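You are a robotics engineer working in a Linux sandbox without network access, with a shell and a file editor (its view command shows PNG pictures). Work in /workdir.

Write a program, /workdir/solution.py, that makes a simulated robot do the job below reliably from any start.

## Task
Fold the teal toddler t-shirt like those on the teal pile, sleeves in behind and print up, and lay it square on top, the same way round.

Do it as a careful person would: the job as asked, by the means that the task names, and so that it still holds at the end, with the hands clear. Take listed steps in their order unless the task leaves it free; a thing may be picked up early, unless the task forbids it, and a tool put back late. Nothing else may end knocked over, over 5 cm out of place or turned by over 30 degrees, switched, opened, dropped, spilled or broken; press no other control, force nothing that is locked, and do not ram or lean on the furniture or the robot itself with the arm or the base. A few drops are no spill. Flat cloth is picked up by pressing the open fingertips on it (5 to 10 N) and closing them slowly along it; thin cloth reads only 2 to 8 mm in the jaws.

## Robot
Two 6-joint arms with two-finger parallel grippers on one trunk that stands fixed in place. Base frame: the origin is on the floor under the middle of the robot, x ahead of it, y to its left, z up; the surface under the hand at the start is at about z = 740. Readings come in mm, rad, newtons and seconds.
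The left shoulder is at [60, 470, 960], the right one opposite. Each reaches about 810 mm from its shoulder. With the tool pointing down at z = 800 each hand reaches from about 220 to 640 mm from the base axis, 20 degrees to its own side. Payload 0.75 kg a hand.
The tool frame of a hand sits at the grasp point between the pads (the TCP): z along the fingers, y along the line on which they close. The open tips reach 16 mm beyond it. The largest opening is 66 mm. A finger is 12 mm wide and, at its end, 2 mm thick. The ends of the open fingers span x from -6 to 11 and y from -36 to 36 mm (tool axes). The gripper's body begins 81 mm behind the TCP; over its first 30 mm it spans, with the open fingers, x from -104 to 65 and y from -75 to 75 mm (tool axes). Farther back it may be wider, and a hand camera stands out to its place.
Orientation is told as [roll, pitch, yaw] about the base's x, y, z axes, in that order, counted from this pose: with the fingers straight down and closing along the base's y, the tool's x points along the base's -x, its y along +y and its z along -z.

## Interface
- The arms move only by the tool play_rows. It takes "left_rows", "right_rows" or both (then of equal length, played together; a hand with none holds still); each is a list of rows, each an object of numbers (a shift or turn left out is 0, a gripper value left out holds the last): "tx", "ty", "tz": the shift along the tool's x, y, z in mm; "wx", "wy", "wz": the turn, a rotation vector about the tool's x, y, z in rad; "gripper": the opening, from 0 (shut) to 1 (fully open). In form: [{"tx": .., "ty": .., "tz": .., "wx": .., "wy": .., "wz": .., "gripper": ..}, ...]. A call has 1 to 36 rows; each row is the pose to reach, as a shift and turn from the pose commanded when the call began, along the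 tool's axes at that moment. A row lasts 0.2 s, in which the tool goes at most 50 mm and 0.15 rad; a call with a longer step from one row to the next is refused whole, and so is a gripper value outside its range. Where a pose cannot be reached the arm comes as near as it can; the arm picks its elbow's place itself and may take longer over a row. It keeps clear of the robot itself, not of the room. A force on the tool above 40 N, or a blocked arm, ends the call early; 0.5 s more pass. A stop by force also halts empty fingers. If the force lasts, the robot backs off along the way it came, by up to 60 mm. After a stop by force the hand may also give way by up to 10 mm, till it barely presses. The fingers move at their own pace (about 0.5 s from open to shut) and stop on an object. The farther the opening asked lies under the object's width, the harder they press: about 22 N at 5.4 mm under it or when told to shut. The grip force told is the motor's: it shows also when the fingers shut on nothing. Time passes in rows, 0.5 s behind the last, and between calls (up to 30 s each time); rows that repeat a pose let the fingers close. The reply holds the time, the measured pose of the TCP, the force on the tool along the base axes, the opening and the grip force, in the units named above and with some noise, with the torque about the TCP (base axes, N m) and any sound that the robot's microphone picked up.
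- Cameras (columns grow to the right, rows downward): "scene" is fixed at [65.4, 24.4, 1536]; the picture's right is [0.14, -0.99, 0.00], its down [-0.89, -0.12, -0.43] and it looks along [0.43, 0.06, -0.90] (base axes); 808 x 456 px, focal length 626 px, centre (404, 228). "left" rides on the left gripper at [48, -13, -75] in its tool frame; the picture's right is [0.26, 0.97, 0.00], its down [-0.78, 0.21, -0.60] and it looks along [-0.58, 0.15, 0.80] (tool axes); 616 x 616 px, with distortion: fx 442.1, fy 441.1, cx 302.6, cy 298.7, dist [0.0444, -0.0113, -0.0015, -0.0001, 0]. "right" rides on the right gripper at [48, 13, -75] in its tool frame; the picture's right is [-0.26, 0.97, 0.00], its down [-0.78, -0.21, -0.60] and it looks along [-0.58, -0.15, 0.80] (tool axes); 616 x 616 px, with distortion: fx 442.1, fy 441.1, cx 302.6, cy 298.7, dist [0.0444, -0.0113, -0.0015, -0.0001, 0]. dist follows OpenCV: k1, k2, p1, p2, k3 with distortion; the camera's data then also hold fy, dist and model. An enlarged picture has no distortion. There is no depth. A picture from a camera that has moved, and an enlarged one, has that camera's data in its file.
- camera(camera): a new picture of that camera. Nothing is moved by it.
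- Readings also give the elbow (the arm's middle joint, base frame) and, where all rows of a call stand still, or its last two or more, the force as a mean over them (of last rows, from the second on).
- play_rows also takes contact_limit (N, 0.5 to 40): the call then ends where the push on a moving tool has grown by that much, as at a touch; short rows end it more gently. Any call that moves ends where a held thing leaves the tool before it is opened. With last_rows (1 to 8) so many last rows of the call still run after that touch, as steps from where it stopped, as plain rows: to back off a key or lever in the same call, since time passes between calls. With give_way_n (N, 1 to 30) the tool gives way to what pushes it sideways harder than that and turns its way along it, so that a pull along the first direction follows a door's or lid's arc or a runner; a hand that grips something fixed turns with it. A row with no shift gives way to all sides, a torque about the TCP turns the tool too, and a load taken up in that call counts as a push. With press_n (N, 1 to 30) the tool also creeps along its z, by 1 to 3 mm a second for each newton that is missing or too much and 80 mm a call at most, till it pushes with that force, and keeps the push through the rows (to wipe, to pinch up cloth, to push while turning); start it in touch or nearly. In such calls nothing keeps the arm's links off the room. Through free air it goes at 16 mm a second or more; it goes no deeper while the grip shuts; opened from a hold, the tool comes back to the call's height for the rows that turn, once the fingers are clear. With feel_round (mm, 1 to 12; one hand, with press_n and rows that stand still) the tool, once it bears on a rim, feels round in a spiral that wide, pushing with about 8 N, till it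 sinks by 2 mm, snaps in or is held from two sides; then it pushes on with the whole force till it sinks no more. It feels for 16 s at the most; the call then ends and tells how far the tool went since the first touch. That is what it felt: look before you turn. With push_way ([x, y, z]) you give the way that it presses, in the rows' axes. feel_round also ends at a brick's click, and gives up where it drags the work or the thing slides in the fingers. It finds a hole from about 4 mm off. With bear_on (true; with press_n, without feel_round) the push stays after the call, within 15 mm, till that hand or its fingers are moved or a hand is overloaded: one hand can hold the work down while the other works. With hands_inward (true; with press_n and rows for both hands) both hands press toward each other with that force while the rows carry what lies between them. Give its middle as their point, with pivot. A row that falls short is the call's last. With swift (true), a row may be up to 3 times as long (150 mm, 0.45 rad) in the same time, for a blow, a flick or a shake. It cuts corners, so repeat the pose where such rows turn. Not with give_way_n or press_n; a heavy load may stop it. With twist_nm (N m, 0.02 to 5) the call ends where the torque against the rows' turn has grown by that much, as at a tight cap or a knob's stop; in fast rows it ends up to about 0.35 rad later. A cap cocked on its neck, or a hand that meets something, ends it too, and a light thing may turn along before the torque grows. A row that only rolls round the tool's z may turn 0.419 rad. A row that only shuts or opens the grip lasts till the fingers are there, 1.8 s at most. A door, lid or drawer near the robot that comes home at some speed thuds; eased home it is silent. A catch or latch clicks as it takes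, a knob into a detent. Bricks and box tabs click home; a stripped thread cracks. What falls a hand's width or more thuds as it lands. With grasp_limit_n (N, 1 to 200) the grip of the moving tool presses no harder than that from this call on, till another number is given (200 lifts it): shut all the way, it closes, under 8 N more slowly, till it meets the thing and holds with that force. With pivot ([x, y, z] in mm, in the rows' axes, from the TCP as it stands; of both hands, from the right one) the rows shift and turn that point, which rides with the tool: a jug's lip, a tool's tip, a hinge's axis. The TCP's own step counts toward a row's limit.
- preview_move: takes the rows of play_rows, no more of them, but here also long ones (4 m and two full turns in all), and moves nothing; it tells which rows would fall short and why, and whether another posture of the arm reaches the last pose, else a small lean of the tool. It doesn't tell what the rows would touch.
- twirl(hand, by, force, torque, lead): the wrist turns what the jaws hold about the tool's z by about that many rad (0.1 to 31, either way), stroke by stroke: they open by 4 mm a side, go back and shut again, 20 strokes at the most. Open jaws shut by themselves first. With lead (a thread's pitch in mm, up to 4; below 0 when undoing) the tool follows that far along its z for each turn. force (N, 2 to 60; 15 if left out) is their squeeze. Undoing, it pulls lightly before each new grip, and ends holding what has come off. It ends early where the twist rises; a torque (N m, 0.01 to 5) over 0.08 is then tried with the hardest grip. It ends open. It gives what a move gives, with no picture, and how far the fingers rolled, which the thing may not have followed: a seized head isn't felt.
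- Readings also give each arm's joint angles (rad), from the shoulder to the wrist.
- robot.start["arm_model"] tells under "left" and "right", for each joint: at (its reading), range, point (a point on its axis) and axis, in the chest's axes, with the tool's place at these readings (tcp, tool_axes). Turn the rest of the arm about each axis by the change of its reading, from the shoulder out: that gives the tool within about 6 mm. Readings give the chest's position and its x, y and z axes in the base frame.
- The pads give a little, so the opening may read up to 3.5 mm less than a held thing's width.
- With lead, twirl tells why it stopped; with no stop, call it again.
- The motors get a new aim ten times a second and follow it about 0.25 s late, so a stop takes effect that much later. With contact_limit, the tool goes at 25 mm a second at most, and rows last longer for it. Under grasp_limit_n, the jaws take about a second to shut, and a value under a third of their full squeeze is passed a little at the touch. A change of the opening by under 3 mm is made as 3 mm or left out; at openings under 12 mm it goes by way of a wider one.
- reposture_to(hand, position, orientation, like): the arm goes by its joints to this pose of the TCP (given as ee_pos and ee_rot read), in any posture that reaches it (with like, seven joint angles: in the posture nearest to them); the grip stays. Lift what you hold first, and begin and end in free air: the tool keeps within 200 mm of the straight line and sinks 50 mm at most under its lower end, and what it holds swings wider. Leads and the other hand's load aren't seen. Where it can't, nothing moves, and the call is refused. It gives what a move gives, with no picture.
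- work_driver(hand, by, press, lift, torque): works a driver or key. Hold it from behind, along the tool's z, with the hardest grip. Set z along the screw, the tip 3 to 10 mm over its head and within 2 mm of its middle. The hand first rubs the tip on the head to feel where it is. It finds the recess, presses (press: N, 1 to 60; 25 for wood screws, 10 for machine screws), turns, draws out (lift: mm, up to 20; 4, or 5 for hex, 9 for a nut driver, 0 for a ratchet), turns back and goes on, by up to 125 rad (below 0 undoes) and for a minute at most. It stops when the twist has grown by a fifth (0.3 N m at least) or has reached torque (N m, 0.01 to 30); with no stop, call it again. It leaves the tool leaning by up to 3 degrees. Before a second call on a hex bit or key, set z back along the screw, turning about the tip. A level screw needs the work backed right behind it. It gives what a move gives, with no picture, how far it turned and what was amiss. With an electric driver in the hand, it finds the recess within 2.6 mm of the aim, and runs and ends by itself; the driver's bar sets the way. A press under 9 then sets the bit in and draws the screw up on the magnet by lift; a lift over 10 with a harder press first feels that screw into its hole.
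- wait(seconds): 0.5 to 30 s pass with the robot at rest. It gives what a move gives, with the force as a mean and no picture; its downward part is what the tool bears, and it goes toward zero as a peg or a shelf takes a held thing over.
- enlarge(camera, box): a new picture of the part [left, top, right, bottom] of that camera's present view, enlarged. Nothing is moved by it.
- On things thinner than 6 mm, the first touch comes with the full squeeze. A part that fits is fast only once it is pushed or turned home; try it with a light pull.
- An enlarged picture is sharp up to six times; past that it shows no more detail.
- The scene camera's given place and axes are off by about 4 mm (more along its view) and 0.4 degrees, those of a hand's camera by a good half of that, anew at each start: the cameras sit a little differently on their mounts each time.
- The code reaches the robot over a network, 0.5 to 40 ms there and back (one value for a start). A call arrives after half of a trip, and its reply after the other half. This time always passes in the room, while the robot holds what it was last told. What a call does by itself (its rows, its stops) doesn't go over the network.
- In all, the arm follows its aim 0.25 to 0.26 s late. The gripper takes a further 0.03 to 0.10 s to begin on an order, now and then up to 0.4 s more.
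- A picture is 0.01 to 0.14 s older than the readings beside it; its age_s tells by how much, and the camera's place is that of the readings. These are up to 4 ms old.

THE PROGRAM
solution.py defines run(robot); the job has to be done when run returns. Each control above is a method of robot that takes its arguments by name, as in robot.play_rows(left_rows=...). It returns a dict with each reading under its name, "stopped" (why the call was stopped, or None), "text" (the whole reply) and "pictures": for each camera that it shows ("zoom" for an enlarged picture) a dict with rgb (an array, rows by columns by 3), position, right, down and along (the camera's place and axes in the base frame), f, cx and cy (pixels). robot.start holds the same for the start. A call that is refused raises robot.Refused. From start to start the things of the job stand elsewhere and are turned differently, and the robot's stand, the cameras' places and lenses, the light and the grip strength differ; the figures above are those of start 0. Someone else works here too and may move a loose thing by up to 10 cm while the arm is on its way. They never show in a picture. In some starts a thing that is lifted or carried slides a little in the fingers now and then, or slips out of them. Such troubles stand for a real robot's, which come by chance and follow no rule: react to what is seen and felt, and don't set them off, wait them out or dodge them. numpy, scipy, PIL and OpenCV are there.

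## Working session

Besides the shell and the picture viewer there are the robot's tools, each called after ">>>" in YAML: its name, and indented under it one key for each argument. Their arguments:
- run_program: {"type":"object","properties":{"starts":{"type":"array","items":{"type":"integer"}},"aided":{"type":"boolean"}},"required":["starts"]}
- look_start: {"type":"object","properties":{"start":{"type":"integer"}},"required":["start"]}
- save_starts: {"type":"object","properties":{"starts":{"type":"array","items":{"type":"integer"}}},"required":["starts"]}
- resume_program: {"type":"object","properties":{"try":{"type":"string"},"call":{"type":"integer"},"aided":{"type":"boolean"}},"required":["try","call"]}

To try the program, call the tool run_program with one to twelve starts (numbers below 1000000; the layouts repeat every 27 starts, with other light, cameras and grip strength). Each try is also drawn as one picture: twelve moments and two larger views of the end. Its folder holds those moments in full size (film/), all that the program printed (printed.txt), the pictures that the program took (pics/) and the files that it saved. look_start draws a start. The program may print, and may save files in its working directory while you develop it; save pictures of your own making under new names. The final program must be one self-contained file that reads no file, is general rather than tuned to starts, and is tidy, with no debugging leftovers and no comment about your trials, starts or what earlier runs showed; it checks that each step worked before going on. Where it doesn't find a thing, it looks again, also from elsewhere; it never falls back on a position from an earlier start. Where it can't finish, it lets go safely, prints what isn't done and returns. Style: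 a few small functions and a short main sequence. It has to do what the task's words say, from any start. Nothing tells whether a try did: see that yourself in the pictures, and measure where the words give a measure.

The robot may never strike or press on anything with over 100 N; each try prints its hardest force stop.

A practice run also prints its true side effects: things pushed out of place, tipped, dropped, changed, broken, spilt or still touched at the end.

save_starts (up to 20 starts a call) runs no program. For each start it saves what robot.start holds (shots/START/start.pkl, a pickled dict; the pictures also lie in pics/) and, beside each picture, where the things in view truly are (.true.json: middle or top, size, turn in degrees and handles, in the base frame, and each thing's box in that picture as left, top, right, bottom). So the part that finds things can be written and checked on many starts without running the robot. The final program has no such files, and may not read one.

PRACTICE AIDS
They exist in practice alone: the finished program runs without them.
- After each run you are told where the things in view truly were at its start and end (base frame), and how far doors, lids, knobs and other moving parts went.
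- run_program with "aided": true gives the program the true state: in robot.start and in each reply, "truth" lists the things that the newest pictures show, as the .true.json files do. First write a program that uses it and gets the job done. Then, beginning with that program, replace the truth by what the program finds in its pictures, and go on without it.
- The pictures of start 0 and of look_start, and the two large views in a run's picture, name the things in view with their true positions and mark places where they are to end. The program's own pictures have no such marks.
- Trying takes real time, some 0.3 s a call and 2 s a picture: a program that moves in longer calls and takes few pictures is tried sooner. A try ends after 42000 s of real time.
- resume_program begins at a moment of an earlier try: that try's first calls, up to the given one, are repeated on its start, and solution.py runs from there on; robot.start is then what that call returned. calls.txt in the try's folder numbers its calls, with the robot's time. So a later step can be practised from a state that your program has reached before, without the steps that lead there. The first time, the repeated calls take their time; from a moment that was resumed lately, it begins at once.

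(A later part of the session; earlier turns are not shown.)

```bash
cd /workdir; cat src/d_steps.py; cat dev/g.py
```

```text
# ---------------------------------------------------------------- handling cloth

Hold = namedtuple("Hold", "edge outward axes bite")

OVERHANG = 8


def check_held(arms, hands, least):
    if min(arms.felt(hand).opening for hand in hands) < least:
        raise Trouble("the cloth is not in the fingers")


def pinch(arms, shape, frame, holds):
    """Press the open fingers down astride an edge and draw the outer one in. Returns how far off the edges were."""
    middle = {hand: hold.edge + hold.outward * (OVERHANG - hold.bite) / 2 for hand, hold in holds.items()}
    hover = 10 + 2 * shape.heights[1]
    arms.move({hand: [Way(middle[hand] + 70 * UP, hold.axes, hold.bite + OVERHANG),
                      Way(middle[hand] + hover * UP, step=25)] for hand, hold in holds.items()})
    check_unmoved(arms, shape, frame)
    shift = {hand: edge_shift(arms, hand, hold.edge, hold.outward, shape.heights) for hand, hold in holds.items()}
    spot = {hand: middle[hand] + shift[hand] + arms.lag(hand) * (1, 1, 0) for hand in holds}
    arms.move({hand: [Way(spot[hand] + (hover - 4) * UP), Way(spot[hand] - 12 * UP, step=10), Way()] for hand in holds})
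    for _ in range(2):
        light = [hand for hand in holds if arms.pressing(hand) < 10.5]
        if light:
            arms.move({hand: [Way(arms.aim[hand].tip - 5 * UP), Way()] for hand in light})
    arms.move({hand: [Way(arms.aim[hand].tip - hold.outward * (hold.bite + OVERHANG) / 2, opening=0, step=4.5), Way()]
               for hand, hold in holds.items()})
    check_held(arms, holds, 1)
    return shift


def facing_out(frame, side, forward=16):
    """A hand that closes along the frame's u and leans away from the other hand."""
    return downward(np.clip((frame.yaw + 90) % 180 - 90 + side * 90, -97, 97), forward)


def slide(arms, start, goal, spots, forward=19, opening=50):
    """Press the cloth at one spot for each hand (u, v, the hand's yaw) and take it along the table."""
    def way(hand, share, height, step=45):
        (u, v, yaw), frame = spots[hand], start.toward(goal, share)
        return Way(frame.at(u, v, height), downward(frame.yaw + yaw, forward), opening, step)

    travel = max(np.linalg.norm(way(hand, 1, 0).tip - way(hand, 0, 0).tip) for hand in spots)
    shares = np.linspace(0, 1, int(travel / 15 + abs(wrap(goal.yaw - start.yaw)) / 15) + 2)[1:]
    arms.move({hand: [way(hand, 0, 90), way(hand, 0, 25, 30), way(hand, 0, -10, 12)] for hand in spots})
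    arms.move({hand: [way(hand, share, -10) for share in shares] + [way(hand, 1, 20, 15), way(hand, 1, 90)]
               for hand in spots})
    arms.park()


# ---------------------------------------------------------------- moving the pile

def push_pile(arms, start, goal, back=0):
    """Push the pile along with the right hand's open fingers, which lean back from it by the given angle."""
    u, v = start.toward(goal, 0.5).local(goal.place)
    bearing = np.degrees(np.arctan2(v, u))
    side = 90 * round(bearing / 90)
    depth = 84 if side % 180 else 93
    across = -np.clip(depth * np.tan(np.radians(bearing - side)), -45, 45)

    def way(share, gap, height, step):
        pile = start.toward(goal, share)
        facing = Frame(pile.place, pile.yaw + side)
        axes = lean(downward(facing.yaw if side % 180 else pile.yaw), facing.axis(180), back)
        return Way(facing.at(-depth - 6 - gap, across, height), axes, FULL_OPENING, step)

    shares = np.linspace(0, 1, int(np.linalg.norm(goal.place - start.place) / 40) + 2)
    arms.move({"right": [way(0, 30, 140, 45), way(0, 30, 40, 30), way(0, 30, 10, 15)]})
    if arms.lag("right")[2] < -18:
        raise Trouble("the fingers have come down on the pile")
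    arms.move({"right": [way(0, 0, 10, 10)] + [way(share, 0, 10, 20) for share in shares[1:]]
               + [way(1, 25, 15, 15), way(1, 35, 150, 40)]})


class Pile:
    """The pile, and the place that it came from once it has been moved."""

    def __init__(self):
        self.frame, self.home, self.shape = None, None, PILE

    def spot(self, arms):
        self.frame = spot_pile(arms, self.shape, self.frame)

    def push(self, arms, goal):
        self.home = self.home or self.frame
        start, self.frame = self.frame, goal
        push_pile(arms, start, goal, 0 if self.shape is PILE else 22)

    def make_room(self, arms, shape, frame):
        """Push the pile aside if it lies where this shape is to go."""
        outline = np.array([frame.at(u, v) for u, v in shape.outline])
        self.frame = self.frame or spot_pile(arms, self.shape)
        sides = np.vstack([np.linspace(a, b, 12) for a, b in zip(outline, np.roll(outline, 1, 0))])
        room = off_outline(self.frame.local(sides), PILE.outline).min()
        if room < 25:
            self.spot(arms)
            self.push(arms, Frame(self.frame.at(0, room - 50), self.frame.yaw))

    def fetch(self, arms):
        """Bring the pile to where both hands reach it."""
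        self.spot(arms)
        for _ in range(3):
            place = np.array([np.clip(self.frame.place[0] - 60, 348, 360), -140])
            dx, dy = place - self.frame.place
            self.push(arms, Frame(place, np.clip(-np.degrees(np.arctan2(dx, dy)), -5, 18)))
            arms.park()
            self.frame = see(arms, PILE, self.frame).frame
            if self.frame.close_to(Frame(place, 0), 35, 25):
                return
        raise Trouble("the pile has not come within reach")

    def put_back(self, arms):
        for _ in range(4):
            self.spot(arms)
            if self.frame.close_to(self.home, 32, 18):
                return
            self.push(arms, self.home)
        raise Trouble("the pile is not back in its place")


# ---------------------------------------------------------------- the steps

SLEEVE_LANDING = 273
HEM_INSET = 15
LAND_SHORT = 22
ONE_HAND_TURN = False
FOLD_BITE, FOLD_INSET, FOLD_LEAN = 32, 20, 8
LAY_BEYOND, LAY_DIP = 20, 12


def bring_into_reach(arms, shirt, pile):
    """Slide the open shirt sideways if one hand could not bring its sleeve to the middle."""
    for _ in range(3):
        shirt = see(arms, FLAT, shirt, 200, 40).frame
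        x, y, _ = shirt.at(SLEEVE_LANDING, 0)
        if np.hypot(x - 60, abs(y) + 470) < 692:
            return shirt
        side, most = -np.sign(y), max(np.sqrt(672 ** 2 - (x - 60) ** 2) - 470, 0)
        goal = Frame(shirt.place + (0, side * (abs(y) - most)), shirt.yaw)
        if side < 0:
            pile.make_room(arms, FLAT, goal)
        slide(arms, shirt, goal, {"left" if side > 0 else "right": (205, side * 130, side * 75)})
        shirt = goal
    raise Trouble("the shirt has not come within reach")


def fold_sleeve(arms, shirt, hand, before, after):
    """Take the sleeve by its cuff and lay it, and that side of the shirt with it, on the back."""
    side, shirt = SIDE[hand], see(arms, before, shirt).frame
    outward = shirt.axis(side * 122)
    cuff = Hold(shirt.at(255, side * 212), outward, lean(downward(shirt.yaw + side * 32), outward, 3), 26)
    shift = pinch(arms, before, shirt, {hand: cuff})[hand]
    start, end = cuff.edge - cuff.bite * outward + shift, shirt.at(SLEEVE_LANDING, 0) + shift
    arc = [(0, 12), (0.12, 26), (0.3, 38), (0.5, 42), (0.7, 38), (0.88, 23), (1, 12)]
    arms.move({hand: [Way(blend(start, end, share) + height * UP, downward(shirt.yaw + side * (32 - 64 * share)), 0, 25)
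                      for share, height in arc]})
    check_held(arms, [hand], 0.3)
    clear = end - 35 * side * shirt.axis(90 - side * 32) + 15 * UP
    arms.move({hand: [Way(opening=22), Way(clear, step=15), Way(clear + 60 * UP)]})
    arms.park([hand])
    return see(arms, after, shirt).frame


def centre(arms, strip, pile):
    """Slide the strip to where both hands reach its hem and its collar."""
    for _ in range(4):
        strip = see(arms, STRIP, strip).frame
        yaw = np.clip(strip.yaw, -10, 10)
        goal = Frame((284 + abs(yaw), -200 * heading(yaw)[1]), yaw)
        if strip.close_to(goal, 22, 5) and strip.place[0] > goal.place[0] - 14:
            return strip
        pile.make_room(arms, STRIP, goal)
        far = 1 if strip.at(250, 0)[1] > 0 else -1
        slide(arms, strip, goal, both(lambda side: (250 if side == far else 80, side * 45, side * 65)))
        strip = goal
    raise Trouble("the shirt has not come within reach")


def fold_in_half(arms, strip):
    """Lift the hem and lay it on the shoulders."""
    found = see(arms, STRIP, strip)
    strip, back, bite = found.frame, found.frame.axis(180), 26
    v = HALF_WIDTH * found.scale[1] - HEM_INSET
    hem = -(edge_offset(found.rim, strip.at(0, 0), back, 70) or 0)
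    shift = pinch(arms, STRIP, strip, both(lambda side: Hold(strip.at(hem, side * v), back,
                                                             lean(facing_out(strip, side), back, 2), bite)))
    for_hands = Frame(strip.at(hem, 0) + np.mean(list(shift.values()), 0), strip.yaw)

    def way(side, u, height, step=20, wider=2):
        return Way(for_hands.at(u, side * (v + wider), height), facing_out(strip, side), step=step)

    top = bite + 10
    arms.move(both(lambda side: [way(side, bite, 12), way(side, top, 70, 25), way(side, top, 210)]))
    check_held(arms, SIDE, 0.5)
    arms.picture("scene")
    neck = 493 - np.mean([arms.felt(hand).tip[2] - TABLE for hand in SIDE]) - 8
    end = neck - LAND_SHORT
    arc = [(0.1, 175), (0.3, 150), (0.6, 112), (0.85, 62), (1, 22)]
    arms.move(both(lambda side: [way(side, blend(top, end, share), height) for share, height in arc]))
    arms.move(both(lambda side: [Way(opening=22), way(side, end + 25, 20, 15, 8), way(side, end + 25, 80, 45, 8)]))
    arms.park()
    return see(arms, BUNDLE, Frame(strip.at(hem + neck - 90, 0), strip.yaw)).frame


def turn_round(arms, bundle):
    """Turn the folded shirt on the table till its collar points to the robot."""
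    ready = Frame((360, 122), 170)
    for _ in range(5):
        bundle = see(arms, BUNDLE, bundle, turn=44).frame
        if bundle.close_to(ready, 35, 12):
            return bundle
        turn = wrap(ready.yaw - bundle.yaw)
        if ONE_HAND_TURN:
            goal = Frame(ready.place, bundle.yaw + turn * 0.999)
            slide(arms, bundle, goal, {"left": (0, 0, -45 - turn / 2 - bundle.yaw)}, 0, 66)
        else:
            goal = Frame((385, 30), bundle.yaw + turn / 2) if abs(turn) > 100 else ready
            angle = 90 - wrap(goal.yaw - bundle.yaw) / 2 - bundle.yaw
            u, v, _ = 64 * heading(angle)
            slide(arms, bundle, goal, {"left": (u, v, angle - 28), "right": (-u, -v, angle - 152)})
        bundle = goal
    raise Trouble("the shirt has not turned round")


def lay_on_pile(arms, bundle, pile):
    """Lift the shirt by its fold and lay it on the pile from the collar onward, which turns its print up."""
    target, found = see(arms, PILE, pile.frame).frame, see(arms, BUNDLE, bundle)
    bundle, (length, width) = Frame(found.frame.place, wrap(found.frame.yaw + 180)), BUNDLE.outline.max(0) * found.scale
    v, ahead = width - FOLD_INSET, bundle.axis()
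    shift = pinch(arms, BUNDLE, bundle, both(lambda side: Hold(bundle.at(length, side * v), ahead,
                                                               lean(facing_out(bundle, side, 20), ahead, FOLD_LEAN), FOLD_BITE)))
    offset, grip = np.mean(list(shift.values()), 0), length - FOLD_BITE
    hanging = length + grip

    def way(side, frame, u, height, step=15, wider=2):
        axes = lean(facing_out(frame, side), frame.axis(), 6 * (u < 0))
        return Way(frame.at(u, side * (v + wider), height) + offset, axes, step=step)

    clear = hanging + PILE_HEIGHT + 30
    lift = [(0, 15), (0.1, 0.45 * hanging), (0.3, 0.8 * hanging), (0.45, clear)]
    arms.move(both(lambda side: [way(side, bundle, grip - share * hanging, height, 20) for share, height in lift]))
    check_held(arms, SIDE, 0.5)
    arms.picture("scene")
    first, end = length + LAY_BEYOND, -grip
    arms.move(both(lambda side: [way(side, target, first, clear), Way(), Way()]))
    arms.picture("scene")
    arc = [(first, hanging - LAY_DIP), (end + hanging, hanging - LAY_DIP - 8), (end + 25, 20), (end, 14)]
    arms.move(both(lambda side: [way(side, target, u, PILE_HEIGHT + height) for u, height in arc]))
    arms.picture("scene")
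    pile.frame, pile.shape = target, FULL_PILE
    arms.move(both(lambda side: [Way(opening=24), way(side, target, end - 28, PILE_HEIGHT + 16, 12, 8),
                                 way(side, target, end - 28, PILE_HEIGHT + 90, 30, 8)]))
    arms.park()
    find(arms.picture("scene"), FULL_PILE, target)


def fold_and_stack(arms, pile):
    arms.park()
    shirt = attempt(arms, bring_into_reach, Frame((235, 50), 0), pile)
    shirt = attempt(arms, fold_sleeve, shirt, "left", FLAT, ONE_IN)
    shirt = attempt(arms, fold_sleeve, shirt, "right", ONE_IN, STRIP)
    shirt = attempt(arms, centre, shirt, pile)
    bundle = attempt(arms, fold_in_half, shirt)
    bundle = attempt(arms, turn_round, bundle)
    attempt(arms, pile.fetch)
    attempt(arms, lay_on_pile, bundle, pile)


def run(robot):
    arms, pile = Arms(robot), Pile()
    try:
        fold_and_stack(arms, pile)
    except Trouble as trouble:
        print("The shirt is not folded and on the pile:", trouble)
        arms.let_go()
    try:
        if pile.home:
            attempt(arms, pile.put_back)
    except Trouble as trouble:
        print("The pile is not back in its place:", trouble)
    arms.let_go()
"""g.py RUN starts|all patterns cols size [half]  (pattern may end in :k for the k-th match, :* for all)"""
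import sys; sys.path.insert(0,'/workdir/dev')
from vis import *
import os,glob
def tile(run,n,size,half):
    if n is None: return np.zeros((size,size,3),np.uint8)
    r,p=shot(run,n); p={**p,**{k:np.array(p[k],float) for k in('position','right','down','along')}}
    if r['cam']=='scene':
        t=[t for t in r.get('truth',[]) if 'toddler' in t['name']]
        x,y,z=t[0]['centre'] if t else (400,0,748)
        im=top(p,min(z,792),(x+half,x-half),(y+half,y-half),2*half/size)
    else: im=p['rgb'][::-1,::-1]
    im=cv2.resize(np.ascontiguousarray(im),(size,size),interpolation=cv2.INTER_AREA)
    cv2.putText(im,run.split('start')[-1]+' '+n[:26],(3,12),0,0.4,(255,255,0),1)
    return im
a=sys.argv
if a[2]=='all': runs=sorted([os.path.basename(d) for i in a[1].split(',') for d in glob.glob(f'/workdir/runs/{i}_start*')],key=lambda s:int(s.split('start')[-1]))
else: runs=[f'{i}_start{s}' for i in a[1].split(',') for s in a[2].split(',') if os.path.exists(f'/workdir/runs/{i}_start{s}')]
cols=int(a[4]); size=int(a[5]); half=int(a[6]) if len(a)>6 else 150; ims=[]
for r in runs:
    for pat in a[3].split(','):
        pat,_,k=pat.partition(':'); m=sorted(os.path.basename(f)[:-4] for f in glob.glob(f'/workdir/runs/{r}/{pat}.pkl'))
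        if k=='*': ims+=[tile(r,n,size,half) for n in m]
        else:
            k=int(k or -1); ims.append(tile(r,m[k] if -len(m)<=k<len(m) else None,size,half))
while len(ims)%cols: ims.append(np.zeros_like(ims[0]))
save(np.vstack([np.hstack(ims[i:i+cols]) for i in range(0,len(ims),cols)]))
```

```bash
cd /workdir; python3 dev/g.py 026 all 'fold_in_half' 4 480 150; ls runs/026_start60; cat runs/026_start60/log.txt
```

```text
002_s_bring_into_reach.see.pkl
002_s_bring_into_reach.see.png
003_s_fold_sleeve.see.pkl
003_s_fold_sleeve.see.png
005_s_fold_sleeve.pinch.check_unmoved.pkl
005_s_fold_sleeve.pinch.check_unmoved.png
006_l_fold_sleeve.pinch.edge_shift.pkl
006_l_fold_sleeve.pinch.edge_shift.png
012_s_fold_sleeve.see.pkl
012_s_fold_sleeve.see.png
013_s_fold_sleeve.see.pkl
013_s_fold_sleeve.see.png
015_s_fold_sleeve.pinch.check_unmoved.pkl
015_s_fold_sleeve.pinch.check_unmoved.png
016_r_fold_sleeve.pinch.edge_shift.pkl
016_r_fold_sleeve.pinch.edge_shift.png
022_s_fold_sleeve.see.pkl
022_s_fold_sleeve.see.png
023_s_centre.see.pkl
023_s_centre.see.png
025_r_centre.make_room.spot_pile.look_down.pkl
025_r_centre.make_room.spot_pile.look_down.png
027_r_centre.make_room.spot_pile.look_down.pkl
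027_r_centre.make_room.spot_pile.look_down.png
031_s_centre.see.pkl
031_s_centre.see.png
032_s_fold_in_half.see.pkl
032_s_fold_in_half.see.png
034_s_fold_in_half.pinch.check_unmoved.pkl
034_s_fold_in_half.pinch.check_unmoved.png
035_l_fold_in_half.pinch.edge_shift.pkl
035_l_fold_in_half.pinch.edge_shift.png
036_r_fold_in_half.pinch.edge_shift.pkl
036_r_fold_in_half.pinch.edge_shift.png
040_s_fold_in_half.pkl
040_s_fold_in_half.png
044_s_fold_in_half.see.pkl
044_s_fold_in_half.see.png
046_s_turn_round.see.pkl
046_s_turn_round.see.png
050_s_turn_round.see.pkl
050_s_turn_round.see.png
054_s_turn_round.see.pkl
054_s_turn_round.see.png
057_r_fetch.spot.spot_pile.look_down.pkl
057_r_fetch.spot.spot_pile.look_down.png
061_s_fetch.see.pkl
061_s_fetch.see.png
062_s_lay_on_pile.see.pkl
062_s_lay_on_pile.see.png
063_s_lay_on_pile.see.pkl
063_s_lay_on_pile.see.png
065_s_lay_on_pile.pinch.check_unmoved.pkl
065_s_lay_on_pile.pinch.check_unmoved.png
066_l_lay_on_pile.pinch.edge_shift.pkl
066_l_lay_on_pile.pinch.edge_shift.png
067_r_lay_on_pile.pinch.edge_shift.pkl
067_r_lay_on_pile.pinch.edge_shift.png
071_s_lay_on_pile.pkl
071_s_lay_on_pile.png
073_s_lay_on_pile.pkl
073_s_lay_on_pile.png
075_s_lay_on_pile.pkl
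075_s_lay_on_pile.png
078_s_lay_on_pile.pkl
078_s_lay_on_pile.png
081_r_put_back.spot.spot_pile.look_down.pkl
081_r_put_back.spot.spot_pile.look_down.png
085_r_put_back.spot.spot_pile.look_down.pkl
085_r_put_back.spot.spot_pile.look_down.png
calls.txt
film
film.png
fold_in_half.pkl
fold_in_half.png
lay_on_pile.pkl
lay_on_pile.png
log.txt
pics
printed.txt
solution.py
turn_round.pkl
turn_round.png
variant {'ONE_HAND_TURN': False, 'LAY_BEYOND': 20, 'LAY_DIP': 12}
#2 pic scene bring_into_reach.see teal t:[413.0, -26.0, 742.0],None c=[[187.0, -142.0, 742.0], [234.0, 155.0, 742.0]] n=[591.0, -54.0, 742.0] folded:[439.0, -407.0, 770.0],-62.0 folded:[440.0, -399.0, 750.0],-64.0
   find open shirt [0.94 0.99] exp [235.  50.] 0 -> [213.   8.] -8.7 size [396. 473.]
#3 pic scene fold_sleeve.see teal t:[413.0, -26.0, 742.0],None c=[[187.0, -142.0, 742.0], [234.0, 155.0, 742.0]] n=[591.0, -54.0, 742.0] folded:[439.0, -407.0, 770.0],-62.0 folded:[440.0, -399.0, 750.0],-64.0
   find open shirt [0.94 0.99] exp [213.   8.] -9 -> [213.   8.] -8.7 size [396. 473.]
#4 t=5.8 fold_sleeve.pinch L [501 171 756] e=[ 3 -4 10] F=[ 3 -1  3] g=34.0/0  
#5 pic scene fold_sleeve.pinch.check_unmoved teal t:[413.0, -26.0, 742.0],None c=[[187.0, -142.0, 742.0], [234.0, 155.0, 742.0]] n=[591.0, -54.0, 742.0] folded:[439.0, -407.0, 770.0],-62.0 folded:[440.0, -399.0, 750.0],-64.0
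   find open shirt [0.91 0.99] exp [213.   8.] -9 -> [213.   8.] -8.7 size [396. 473.]
#6 pic left fold_sleeve.pinch.edge_shift
   edge -0.8
#7 t=7.8 fold_sleeve.pinch L [499 174 728] e=[ 3 -5 13] F=[ 2 -2 12] g=34.6/2  
#8 t=9.3 fold_sleeve.pinch L [506 159 728] e=[ 4 -2 14] F=[-13  10  10] g=3.6/23  
#9 t=12.4 fold_sleeve L [484 -34 752] e=[ 0 -1  4] F=[-14  16   4] g=3.4/23  
#10 t=14.3 fold_sleeve L [461 -61 815] e=[ -2   5 -29] F=[ 0  1 -6] g=22.3/0  
#12 pic scene fold_sleeve.see teal t:[410.0, -47.0, 745.0],None c=[[191.0, -141.0, 742.0], [227.0, 74.0, 746.0]] n=[590.0, -43.0, 742.0] folded:[439.0, -407.0, 770.0],-62.0 folded:[440.0, -399.0, 750.0],-64.0
   find shirt with one sleeve in [0.94 1.  ] exp [213.   8.] -9 -> [214.   6.] -7.5 size [393. 318.]
#13 pic scene fold_sleeve.see teal t:[410.0, -47.0, 745.0],None c=[[191.0, -141.0, 742.0], [227.0, 74.0, 746.0]] n=[590.0, -43.0, 742.0] folded:[439.0, -407.0, 770.0],-62.0 folded:[440.0, -399.0, 750.0],-64.0
   find shirt with one sleeve in [0.94 1.  ] exp [214.   6.] -8 -> [214.   6.] -7.6 size [393. 318.]
#14 t=20.8 fold_sleeve.pinch R [ 445 -230  758] e=[2 2 5] F=[-7 -4  4] g=34.4/0  
#15 pic scene fold_sleeve.pinch.check_unmoved teal t:[410.0, -47.0, 745.0],None c=[[191.0, -141.0, 742.0], [227.0, 74.0, 746.0]] n=[590.0, -43.0, 742.0] folded:[440.0, -399.0, 750.0],-64.0 folded:[439.0, -407.0, 770.0],-62.0
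   find shirt with one sleeve in [0.81 0.99] exp [214.   6.] -8 -> [214.   6.] -7.5 size [393. 318.]
#16 pic right fold_sleeve.pinch.edge_shift
   edge 2.5
#17 t=22.6 fold_sleeve.pinch R [ 441 -235  728] e=[ 4  5 13] F=[-4 -1 17] g=35.3/3  
#18 t=24.1 fold_sleeve.pinch R [ 452 -222  728] e=[ 5  2 13] F=[-12  -9  14] g=3.1/24  
#19 t=27.2 fold_sleeve R [483 -32 752] e=[ 1 -2  2] F=[-18 -19   4] g=3.1/23  
#20 t=29.1 fold_sleeve R [469   0 815] e=[ -2  -6 -25] F=[-2 -3 -6] g=22.1/0  
#22 pic scene fold_sleeve.see teal t:[412.0, -26.0, 747.0],None c=[[202.0, -67.0, 747.0], [228.0, 73.0, 746.0]] n=[588.0, -52.0, 742.0] folded:[439.0, -407.0, 770.0],-62.0 folded:[440.0, -399.0, 750.0],-64.0
   find shirt with both sleeves in [0.96 1.  ] exp [214.   6.] -8 -> [214.   4.] -7.9 size [391. 171.]
#23 pic scene centre.see teal t:[412.0, -26.0, 747.0],None c=[[202.0, -67.0, 747.0], [228.0, 73.0, 746.0]] n=[588.0, -52.0, 742.0] folded:[439.0, -407.0, 770.0],-62.0 folded:[440.0, -399.0, 750.0],-64.0
   find shirt with both sleeves in [0.96 1.  ] exp [214.   4.] -8 -> [214.   4.] -7.9 size [391. 171.]
#24 t=35.2 centre.make_room.spot_pile.look_down R [ 400 -400 1030] e=[-1 -1  0] F=[-14  -3  -6] g=65.9/0  
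#25 pic right centre.make_room.spot_pile.look_down teal t:[412.0, -26.0, 747.0],None c=[[202.0, -67.0, 747.0], [228.0, 73.0, 746.0]] n=[588.0, -52.0, 742.0] folded:[439.0, -407.0, 770.0],-62.0 folded:[440.0, -399.0, 750.0],-64.0
   find pile [0.92 1.  ] exp [ 430. -400.] 0 -> [ 432. -406.] 24.8 size [179. 170.] motif 1457 [-33.  -4.]
#26 t=36.9 centre.make_room.spot_pile.look_down R [ 405 -418  890] e=[1 3 4] F=[3 1 4] g=65.9/0  
#27 pic right centre.make_room.spot_pile.look_down teal t:[412.0, -26.0, 747.0],None c=[[202.0, -67.0, 747.0], [228.0, 73.0, 746.0]] n=[588.0, -52.0, 742.0] folded:[439.0, -407.0, 770.0],-62.0 folded:[440.0, -399.0, 750.0],-64.0
   find pile [0.83 1.  ] exp [ 432. -406.] 25 -> [ 436. -409.] 24.2 size [178. 167.] motif 1544 [-33.  -2.]
#28 t=41.4 centre.slide L [300  38 730] e=[ 4 -4 14] F=[-1  2 11] g=49.6/1 R [456 -75 730] e=[ 5  2 16] F=[-9 -8 14] g=49.1/0  
#29 t=43.9 centre.slide L [377  61 830] e=[ -5   1 -19] F=[-1  0 -6] g=49.4/0 R [533 -51 830] e=[ -5  -2 -25] F=[-1 -2 -6] g=48.9/0  
#31 pic scene centre.see teal t:[481.0, 3.0, 747.0],None c=[[272.0, -39.0, 747.0], [298.0, 98.0, 746.0]] n=[657.0, -18.0, 742.0] folded:[439.0, -407.0, 770.0],-62.0 folded:[440.0, -399.0, 750.0],-64.0
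   find shirt with both sleeves in [1. 1.] exp [292.  27.] -8 -> [283.  31.] -7.0 size [389. 171.]
#32 pic scene fold_in_half.see teal t:[481.0, 3.0, 747.0],None c=[[272.0, -39.0, 747.0], [298.0, 98.0, 746.0]] n=[657.0, -18.0, 742.0] folded:[439.0, -407.0, 770.0],-62.0 folded:[440.0, -399.0, 750.0],-64.0
   find shirt with both sleeves in [1. 1.] exp [283.  31.] -7 -> [283.  31.] -7.0 size [389. 171.]
   edge -0.8
#33 t=49.7 fold_in_half.pinch L [302  99 762] e=[1 1 9] F=[-4  3  5] g=34.2/0 R [284 -41 762] e=[ 4 -2  4] F=[-4 -6  3] g=34.0/0  
#34 pic scene fold_in_half.pinch.check_unmoved teal t:[481.0, 3.0, 747.0],None c=[[272.0, -39.0, 747.0], [298.0, 98.0, 746.0]] n=[657.0, -18.0, 742.0] folded:[440.0, -399.0, 750.0],-64.0 folded:[439.0, -407.0, 770.0],-62.0
   find shirt with both sleeves in [0.84 1.  ] exp [283.  31.] -7 -> [284.  31.] -7.2 size [388. 170.]
#35 pic left fold_in_half.pinch.edge_shift
   edge -2.4
#36 pic right fold_in_half.pinch.edge_shift
   edge -0.3
#37 t=51.5 fold_in_half.pinch L [303  98 728] e=[ 4 -4 15] F=[-4  7 15] g=34.0/0 R [281 -38 728] e=[ 7  5 14] F=[ -6 -11  16] g=34.0/0  
#38 t=53.1 fold_in_half.pinch L [320  96 728] e=[ 2 -8 16] F=[-9  8 15] g=4.8/15 R [298 -40 728] e=[ 2  9 15] F=[-8 -9 12] g=3.4/23  
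#39 t=56.0 fold_in_half L [330  98 950] e=[ -3   1 -14] F=[ 1 -1 -7] g=4.8/15 R [312 -46 950] e=[ -2  -1 -16] F=[-1  1 -8] g=2.9/23  
#40 pic scene fold_in_half teal t:[418.0, 12.0, 799.0],None c=[[309.0, -46.0, 940.0], [326.0, 95.0, 944.0]] n=[569.0, -6.0, 742.0] folded:[439.0, -407.0, 770.0],-62.0 folded:[440.0, -399.0, 750.0],-64.0
#41 t=60.2 fold_in_half L [560  69 762] e=[-3 -4  4] F=[-12   7   3] g=4.8/15 R [543 -74 762] e=[0 1 3] F=[-22 -14   3] g=2.9/23  
#42 t=62.0 fold_in_half L [586  72 820] e=[ -6   2 -29] F=[ 0  0 -6] g=21.8/0 R [567 -83 820] e=[ -8  -4 -25] F=[-1 -2 -7] g=22.1/0  
#44 pic scene fold_in_half.see teal t:[481.0, 3.0, 753.0],None c=[[567.0, -75.0, 754.0], [579.0, 62.0, 764.0]] n=[575.0, -7.0, 742.0] folded:[439.0, -407.0, 770.0],-62.0 folded:[440.0, -399.0, 750.0],-64.0
   find folded shirt [1. 1.] exp [483.   6.] -7 -> [491.   6.] -7.0 size [177. 168.]
#46 pic scene turn_round.see teal t:[481.0, 3.0, 753.0],None c=[[567.0, -75.0, 754.0], [579.0, 62.0, 764.0]] n=[575.0, -7.0, 742.0] folded:[439.0, -407.0, 770.0],-62.0 folded:[440.0, -399.0, 750.0],-64.0
   find folded shirt [1. 1.] exp [491.   6.] -7 -> [491.   6.] -6.9 size [178. 168.]
#47 t=69.1 turn_round.slide L [536  52 730] e=[ 8 -7 26] F=[13 -9 17] g=49.4/0 R [447 -40 730] e=[ 7  3 17] F=[-10 -12  15] g=48.9/0  
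#48 t=74.4 turn_round.slide L [340  76 830] e=[ -4   2 -16] F=[ 0  1 -8] g=50.0/0 R [430 -16 830] e=[ -5  -8 -25] F=[-2 -2 -6] g=48.9/0  
#50 pic scene turn_round.see teal t:[390.0, 16.0, 751.0],None c=[[468.0, 106.0, 748.0], [326.0, 112.0, 759.0]] n=[395.0, 106.0, 742.0] folded:[439.0, -407.0, 770.0],-62.0 folded:[440.0, -399.0, 750.0],-64.0
   find folded shirt [1. 1.] exp [385.  30.] 82 -> [396.  25.] 86.3 size [174. 177.]
#51 t=80.6 turn_round.slide L [439  73 730] e=[ 5 -4 18] F=[-13  12  13] g=49.4/0 R [354 -23 730] e=[ 6  4 17] F=[ -8 -10  18] g=50.0/0  
#52 t=85.7 turn_round.slide L [317 170 830] e=[-4  2 -9] F=[ 0 -1 -8] g=50.8/0 R [403  74 830] e=[ -1  -4 -25] F=[-1 -3 -5] g=50.0/0  
#54 pic scene turn_round.see teal t:[373.0, 116.0, 752.0],None c=[[286.0, 194.0, 747.0], [273.0, 60.0, 758.0]] n=[281.0, 126.0, 742.0] folded:[439.0, -407.0, 770.0],-62.0 folded:[440.0, -399.0, 750.0],-64.0
   find folded shirt [1. 1.] exp [360. 122.] 170 -> [370. 124.] 173.1 size [180. 172.]
#56 t=92.3 fetch.spot.spot_pile.look_down R [ 409 -421  890] e=[-1  0  1] F=[-10  -2   0] g=63.8/0  
#57 pic right fetch.spot.spot_pile.look_down teal t:[373.0, 116.0, 752.0],None c=[[286.0, 194.0, 747.0], [273.0, 60.0, 758.0]] n=[281.0, 126.0, 742.0] folded:[439.0, -407.0, 770.0],-62.0 folded:[440.0, -399.0, 750.0],-64.0
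   find pile [0.81 1.  ] exp [ 436. -409.] 24 -> [ 437. -409.] 24.2 size [178. 167.] motif 1548 [-33.  -1.]
#58 t=96.6 fetch.push.push_pile R [ 480 -521  750] e=[4 3 5] F=[3 0 4] g=63.8/0  
#59 t=102.3 fetch.push.push_pile R [ 389 -262  890] e=[ -3   0 -10] F=[-2  0 -7] g=63.8/0  
#61 pic scene fetch.see teal t:[373.0, 116.0, 752.0],None c=[[286.0, 194.0, 747.0], [273.0, 60.0, 758.0]] n=[281.0, 126.0, 742.0] folded:[350.0, -135.0, 770.0],-65.0 folded:[358.0, -141.0, 750.0],-68.0
   find pile [1. 1.] exp [ 360. -140.] 16 -> [ 354. -137.] 24.0 size [176. 172.] motif 1347 [-33.   3.]
#62 pic scene lay_on_pile.see teal t:[373.0, 116.0, 752.0],None c=[[286.0, 194.0, 747.0], [273.0, 60.0, 758.0]] n=[281.0, 126.0, 742.0] folded:[350.0, -135.0, 770.0],-65.0 folded:[358.0, -141.0, 750.0],-68.0
   find pile [1. 1.] exp [ 354. -137.] 24 -> [ 354. -137.] 24.3 size [176. 172.] motif 1346 [-34.   3.]
#63 pic scene lay_on_pile.see teal t:[373.0, 116.0, 752.0],None c=[[286.0, 194.0, 747.0], [273.0, 60.0, 758.0]] n=[281.0, 126.0, 742.0] folded:[350.0, -135.0, 770.0],-65.0 folded:[358.0, -141.0, 750.0],-68.0
   find folded shirt [1. 1.] exp [370. 124.] 173 -> [370. 124.] 173.1 size [180. 172.]
#64 t=111.3 lay_on_pile.pinch L [456 180 774] e=[ 0 -2  6] F=[-7  4  4] g=38.9/0 R [440  49 774] e=[ 1 -1  6] F=[ 0 -2  3] g=39.7/0  
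#65 pic scene lay_on_pile.pinch.check_unmoved teal t:[373.0, 116.0, 752.0],None c=[[286.0, 194.0, 747.0], [273.0, 60.0, 758.0]] n=[281.0, 126.0, 742.0] folded:[350.0, -135.0, 770.0],-65.0 folded:[358.0, -141.0, 750.0],-68.0
   find folded shirt [0.89 1.  ] exp [370. 124.] -7 -> [371. 124.] -6.4 size [181. 172.]
#66 pic left lay_on_pile.pinch.edge_shift
   edge 0.5
#67 pic right lay_on_pile.pinch.edge_shift
   edge -6.4
#68 t=113.5 lay_on_pile.pinch L [456 182 728] e=[ 5 -6 18] F=[-10   8  20] g=39.7/2 R [432  51 728] e=[ 6  6 17] F=[13 13 12] g=40.1/1  
#69 t=115.2 lay_on_pile.pinch L [436 184 728] e=[ 15 -10  20] F=[13 -6 14] g=8.4/10 R [412  53 728] e=[14  4 19] F=[18 16  9] g=7.1/18  
#70 t=118.5 lay_on_pile L [367 192 959] e=[ -3  -1 -12] F=[ 1 -2 -7] g=6.9/6 R [351  58 959] e=[ -1  -2 -24] F=[-1 -1 -7] g=6.3/15  
#71 pic scene lay_on_pile teal t:[348.0, 122.0, 873.0],None c=[[347.0, 232.0, 799.0], [308.0, 75.0, 781.0]] n=[359.0, 115.0, 770.0] folded:[350.0, -135.0, 770.0],-65.0 folded:[358.0, -141.0, 750.0],-68.0
#72 t=122.9 lay_on_pile L [423 -29 959] e=[-1  1  4] F=[-16  19  -6] g=6.9/7 R [ 479 -153  959] e=[ -3   4 -13] F=[-1  2 -5] g=6.3/16  
#73 pic scene lay_on_pile teal t:[445.0, -92.0, 885.0],None c=[[399.0, 2.0, 812.0], [434.0, -136.0, 791.0]] n=[461.0, -85.0, 784.0] folded:[350.0, -135.0, 770.0],-65.0 folded:[358.0, -141.0, 750.0],-68.0
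#74 t=127.0 lay_on_pile L [270 -98 795] e=[4 0 8] F=[-1  3  2] g=6.9/7 R [ 326 -222  795] e=[ 4  2 -2] F=[10  7  0] g=6.3/15  
#75 pic scene lay_on_pile teal t:[356.0, -141.0, 795.0],None c=[[369.0, -3.0, 786.0], [422.0, -145.0, 798.0]] n=[446.0, -115.0, 783.0] folded:[350.0, -135.0, 770.0],-65.0 folded:[358.0, -141.0, 750.0],-68.0
#76 t=129.2 lay_on_pile L [ 242 -104  871] e=[ -1   8 -22] F=[ 0  1 -7] g=23.9/0 R [ 303 -239  871] e=[-2 -1 -8] F=[-1 -1 -8] g=24.4/0  
#78 pic scene lay_on_pile teal t:[352.0, -145.0, 794.0],None c=[[369.0, -3.0, 784.0], [421.0, -149.0, 800.0]] n=[443.0, -120.0, 783.0] folded:[350.0, -135.0, 770.0],-65.0 folded:[358.0, -141.0, 750.0],-68.0
   find pile with the shirt on it [0.99 0.98] exp [ 354. -137.] 24 -> [ 357. -137.] 22.8 size [180. 189.] motif 1603 [-28. -14.]
#80 t=135.6 put_back.spot.spot_pile.look_down R [ 326 -149  890] e=[ 0 -3  2] F=[-12 -11  -1] g=64.3/0  
#81 pic right put_back.spot.spot_pile.look_down teal t:[352.0, -145.0, 794.0],None c=[[369.0, -3.0, 784.0], [421.0, -149.0, 800.0]] n=[443.0, -120.0, 783.0] folded:[350.0, -135.0, 770.0],-65.0 folded:[358.0, -141.0, 750.0],-68.0
   find pile with the shirt on it [0.69 1.  ] exp [ 354. -137.] 24 -> [ 352. -153.] 20.6 size [186. 184.] motif 246 [-75.  16.]
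#82 t=140.0 put_back.push.push_pile R [315 -38 750] e=[2 2 8] F=[1 4 3] g=64.3/0  
#83 t=145.3 put_back.push.push_pile R [ 391 -292  890] e=[ -1  -4 -10] F=[-1 -1 -8] g=64.3/0  
#84 t=148.7 put_back.spot.spot_pile.look_down R [ 409 -421  890] e=[-3  1  0] F=[-14  -3  -2] g=64.3/0  
#85 pic right put_back.spot.spot_pile.look_down teal t:[442.0, -413.0, 794.0],None c=[[452.0, -270.0, 773.0], [511.0, -418.0, 799.0]] n=[534.0, -389.0, 783.0] folded:[440.0, -402.0, 770.0],-66.0 folded:[448.0, -392.0, 750.0],-65.0
   find pile with the shirt on it [0.73 1.  ] exp [ 437. -409.] 24 -> [ 443. -413.] 23.6 size [186. 184.] motif 242 [-75.  17.]
#86 t=150.4 let_go L [340 400 950] e=[ 3 -1 -4] F=[ 4 -1 -2] g=29.8/0 R [ 409 -421  890] e=[-3  1  0] F=[-10  -3  -1] g=30.2/0  
```

View /workdir/m.png

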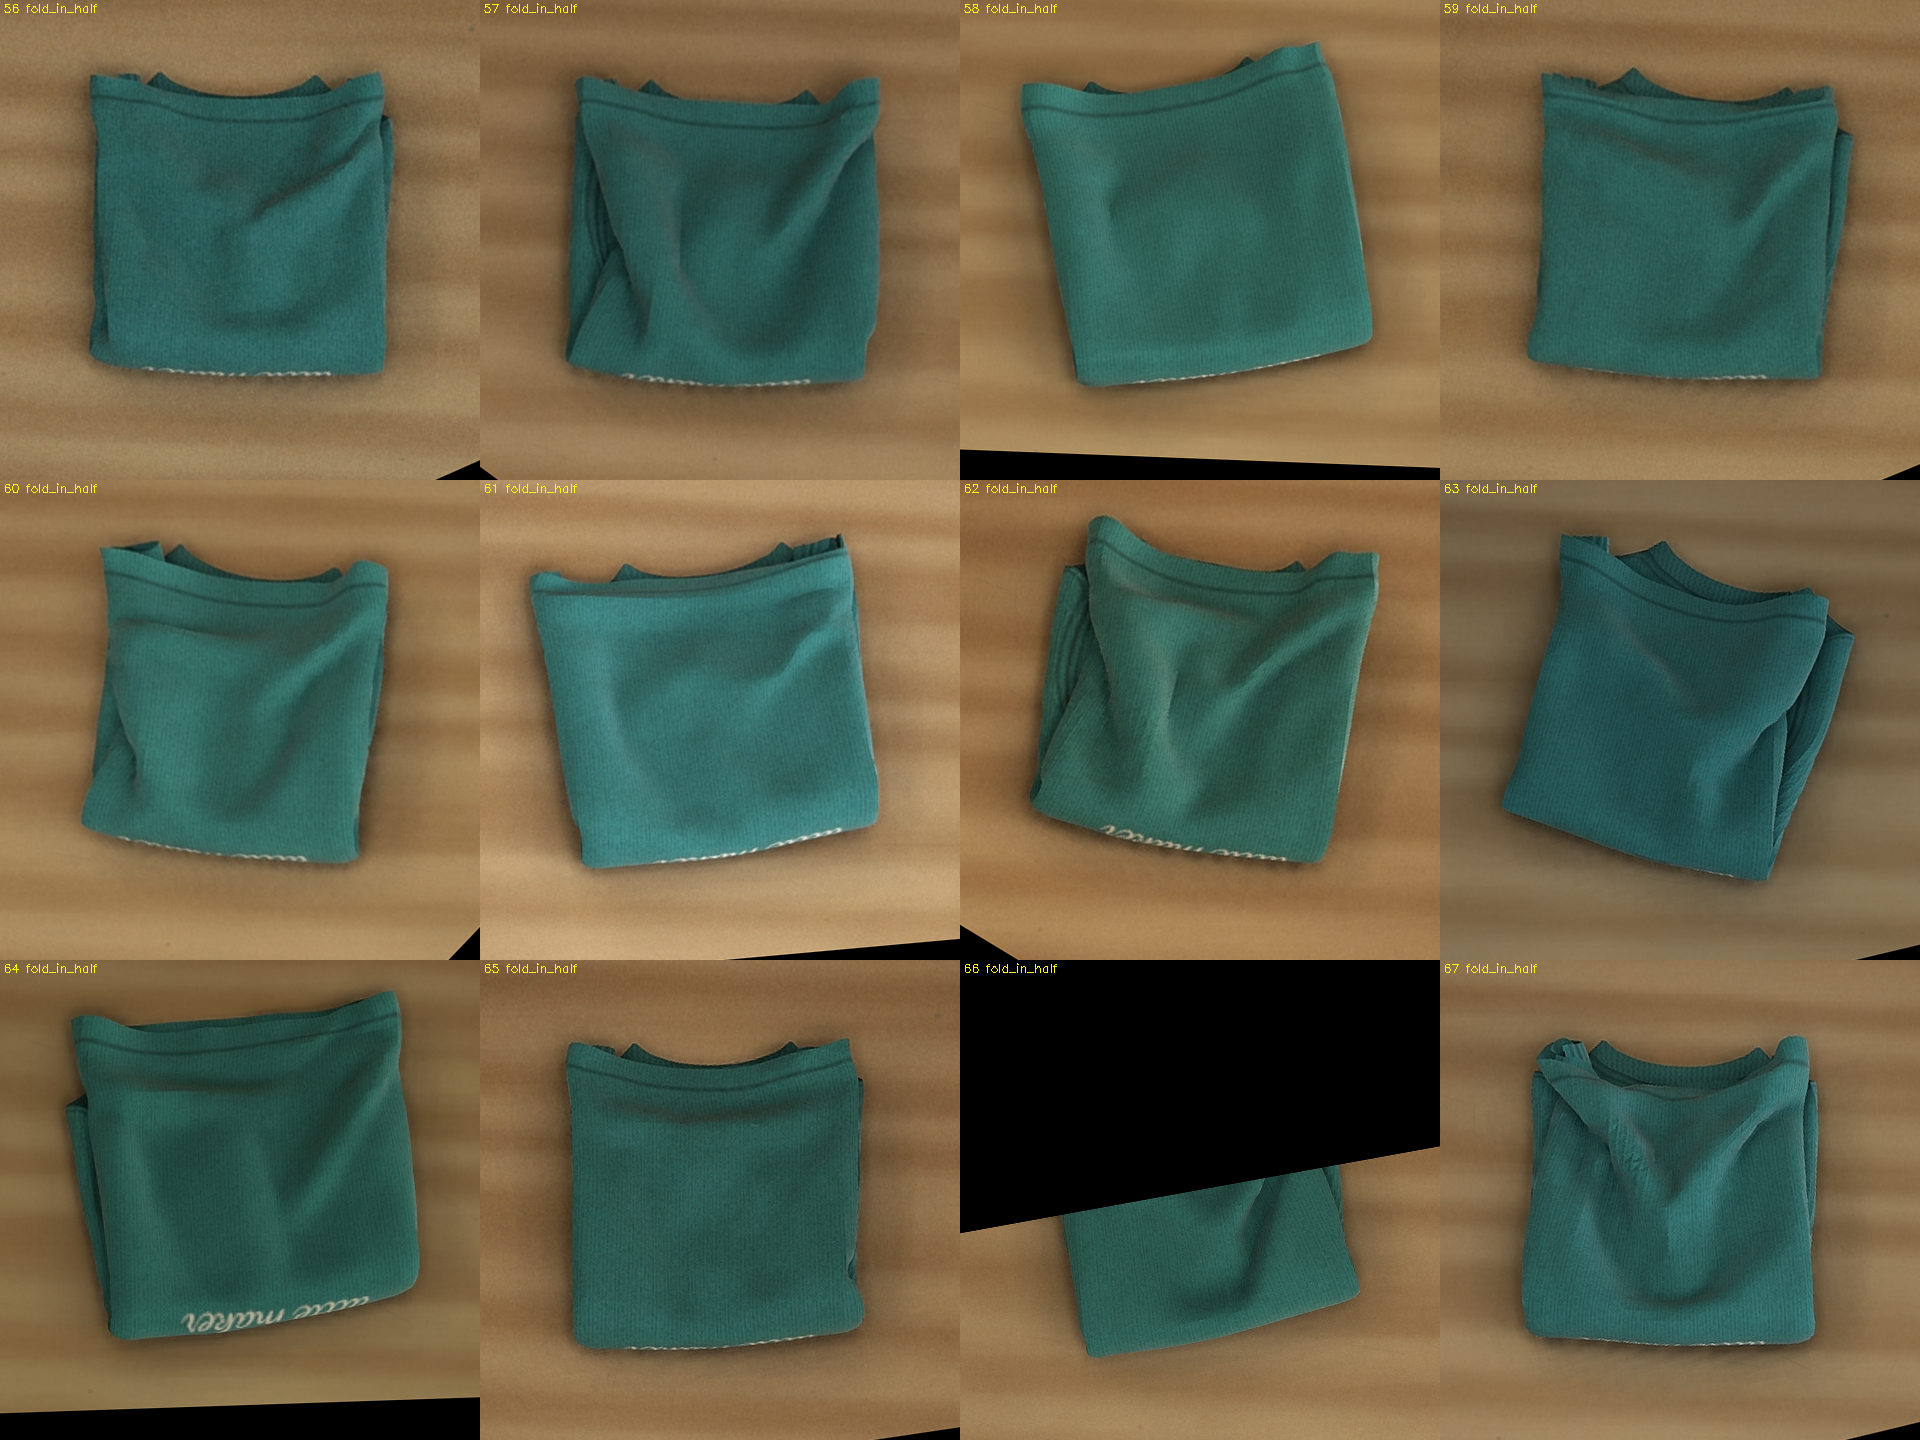

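```bash
cd /workdir; python3 dev/g.py 026 56,58,60,62,64,66 'turn_round,lay_on_pile' 4 480 150
```

```text
(no output)
```

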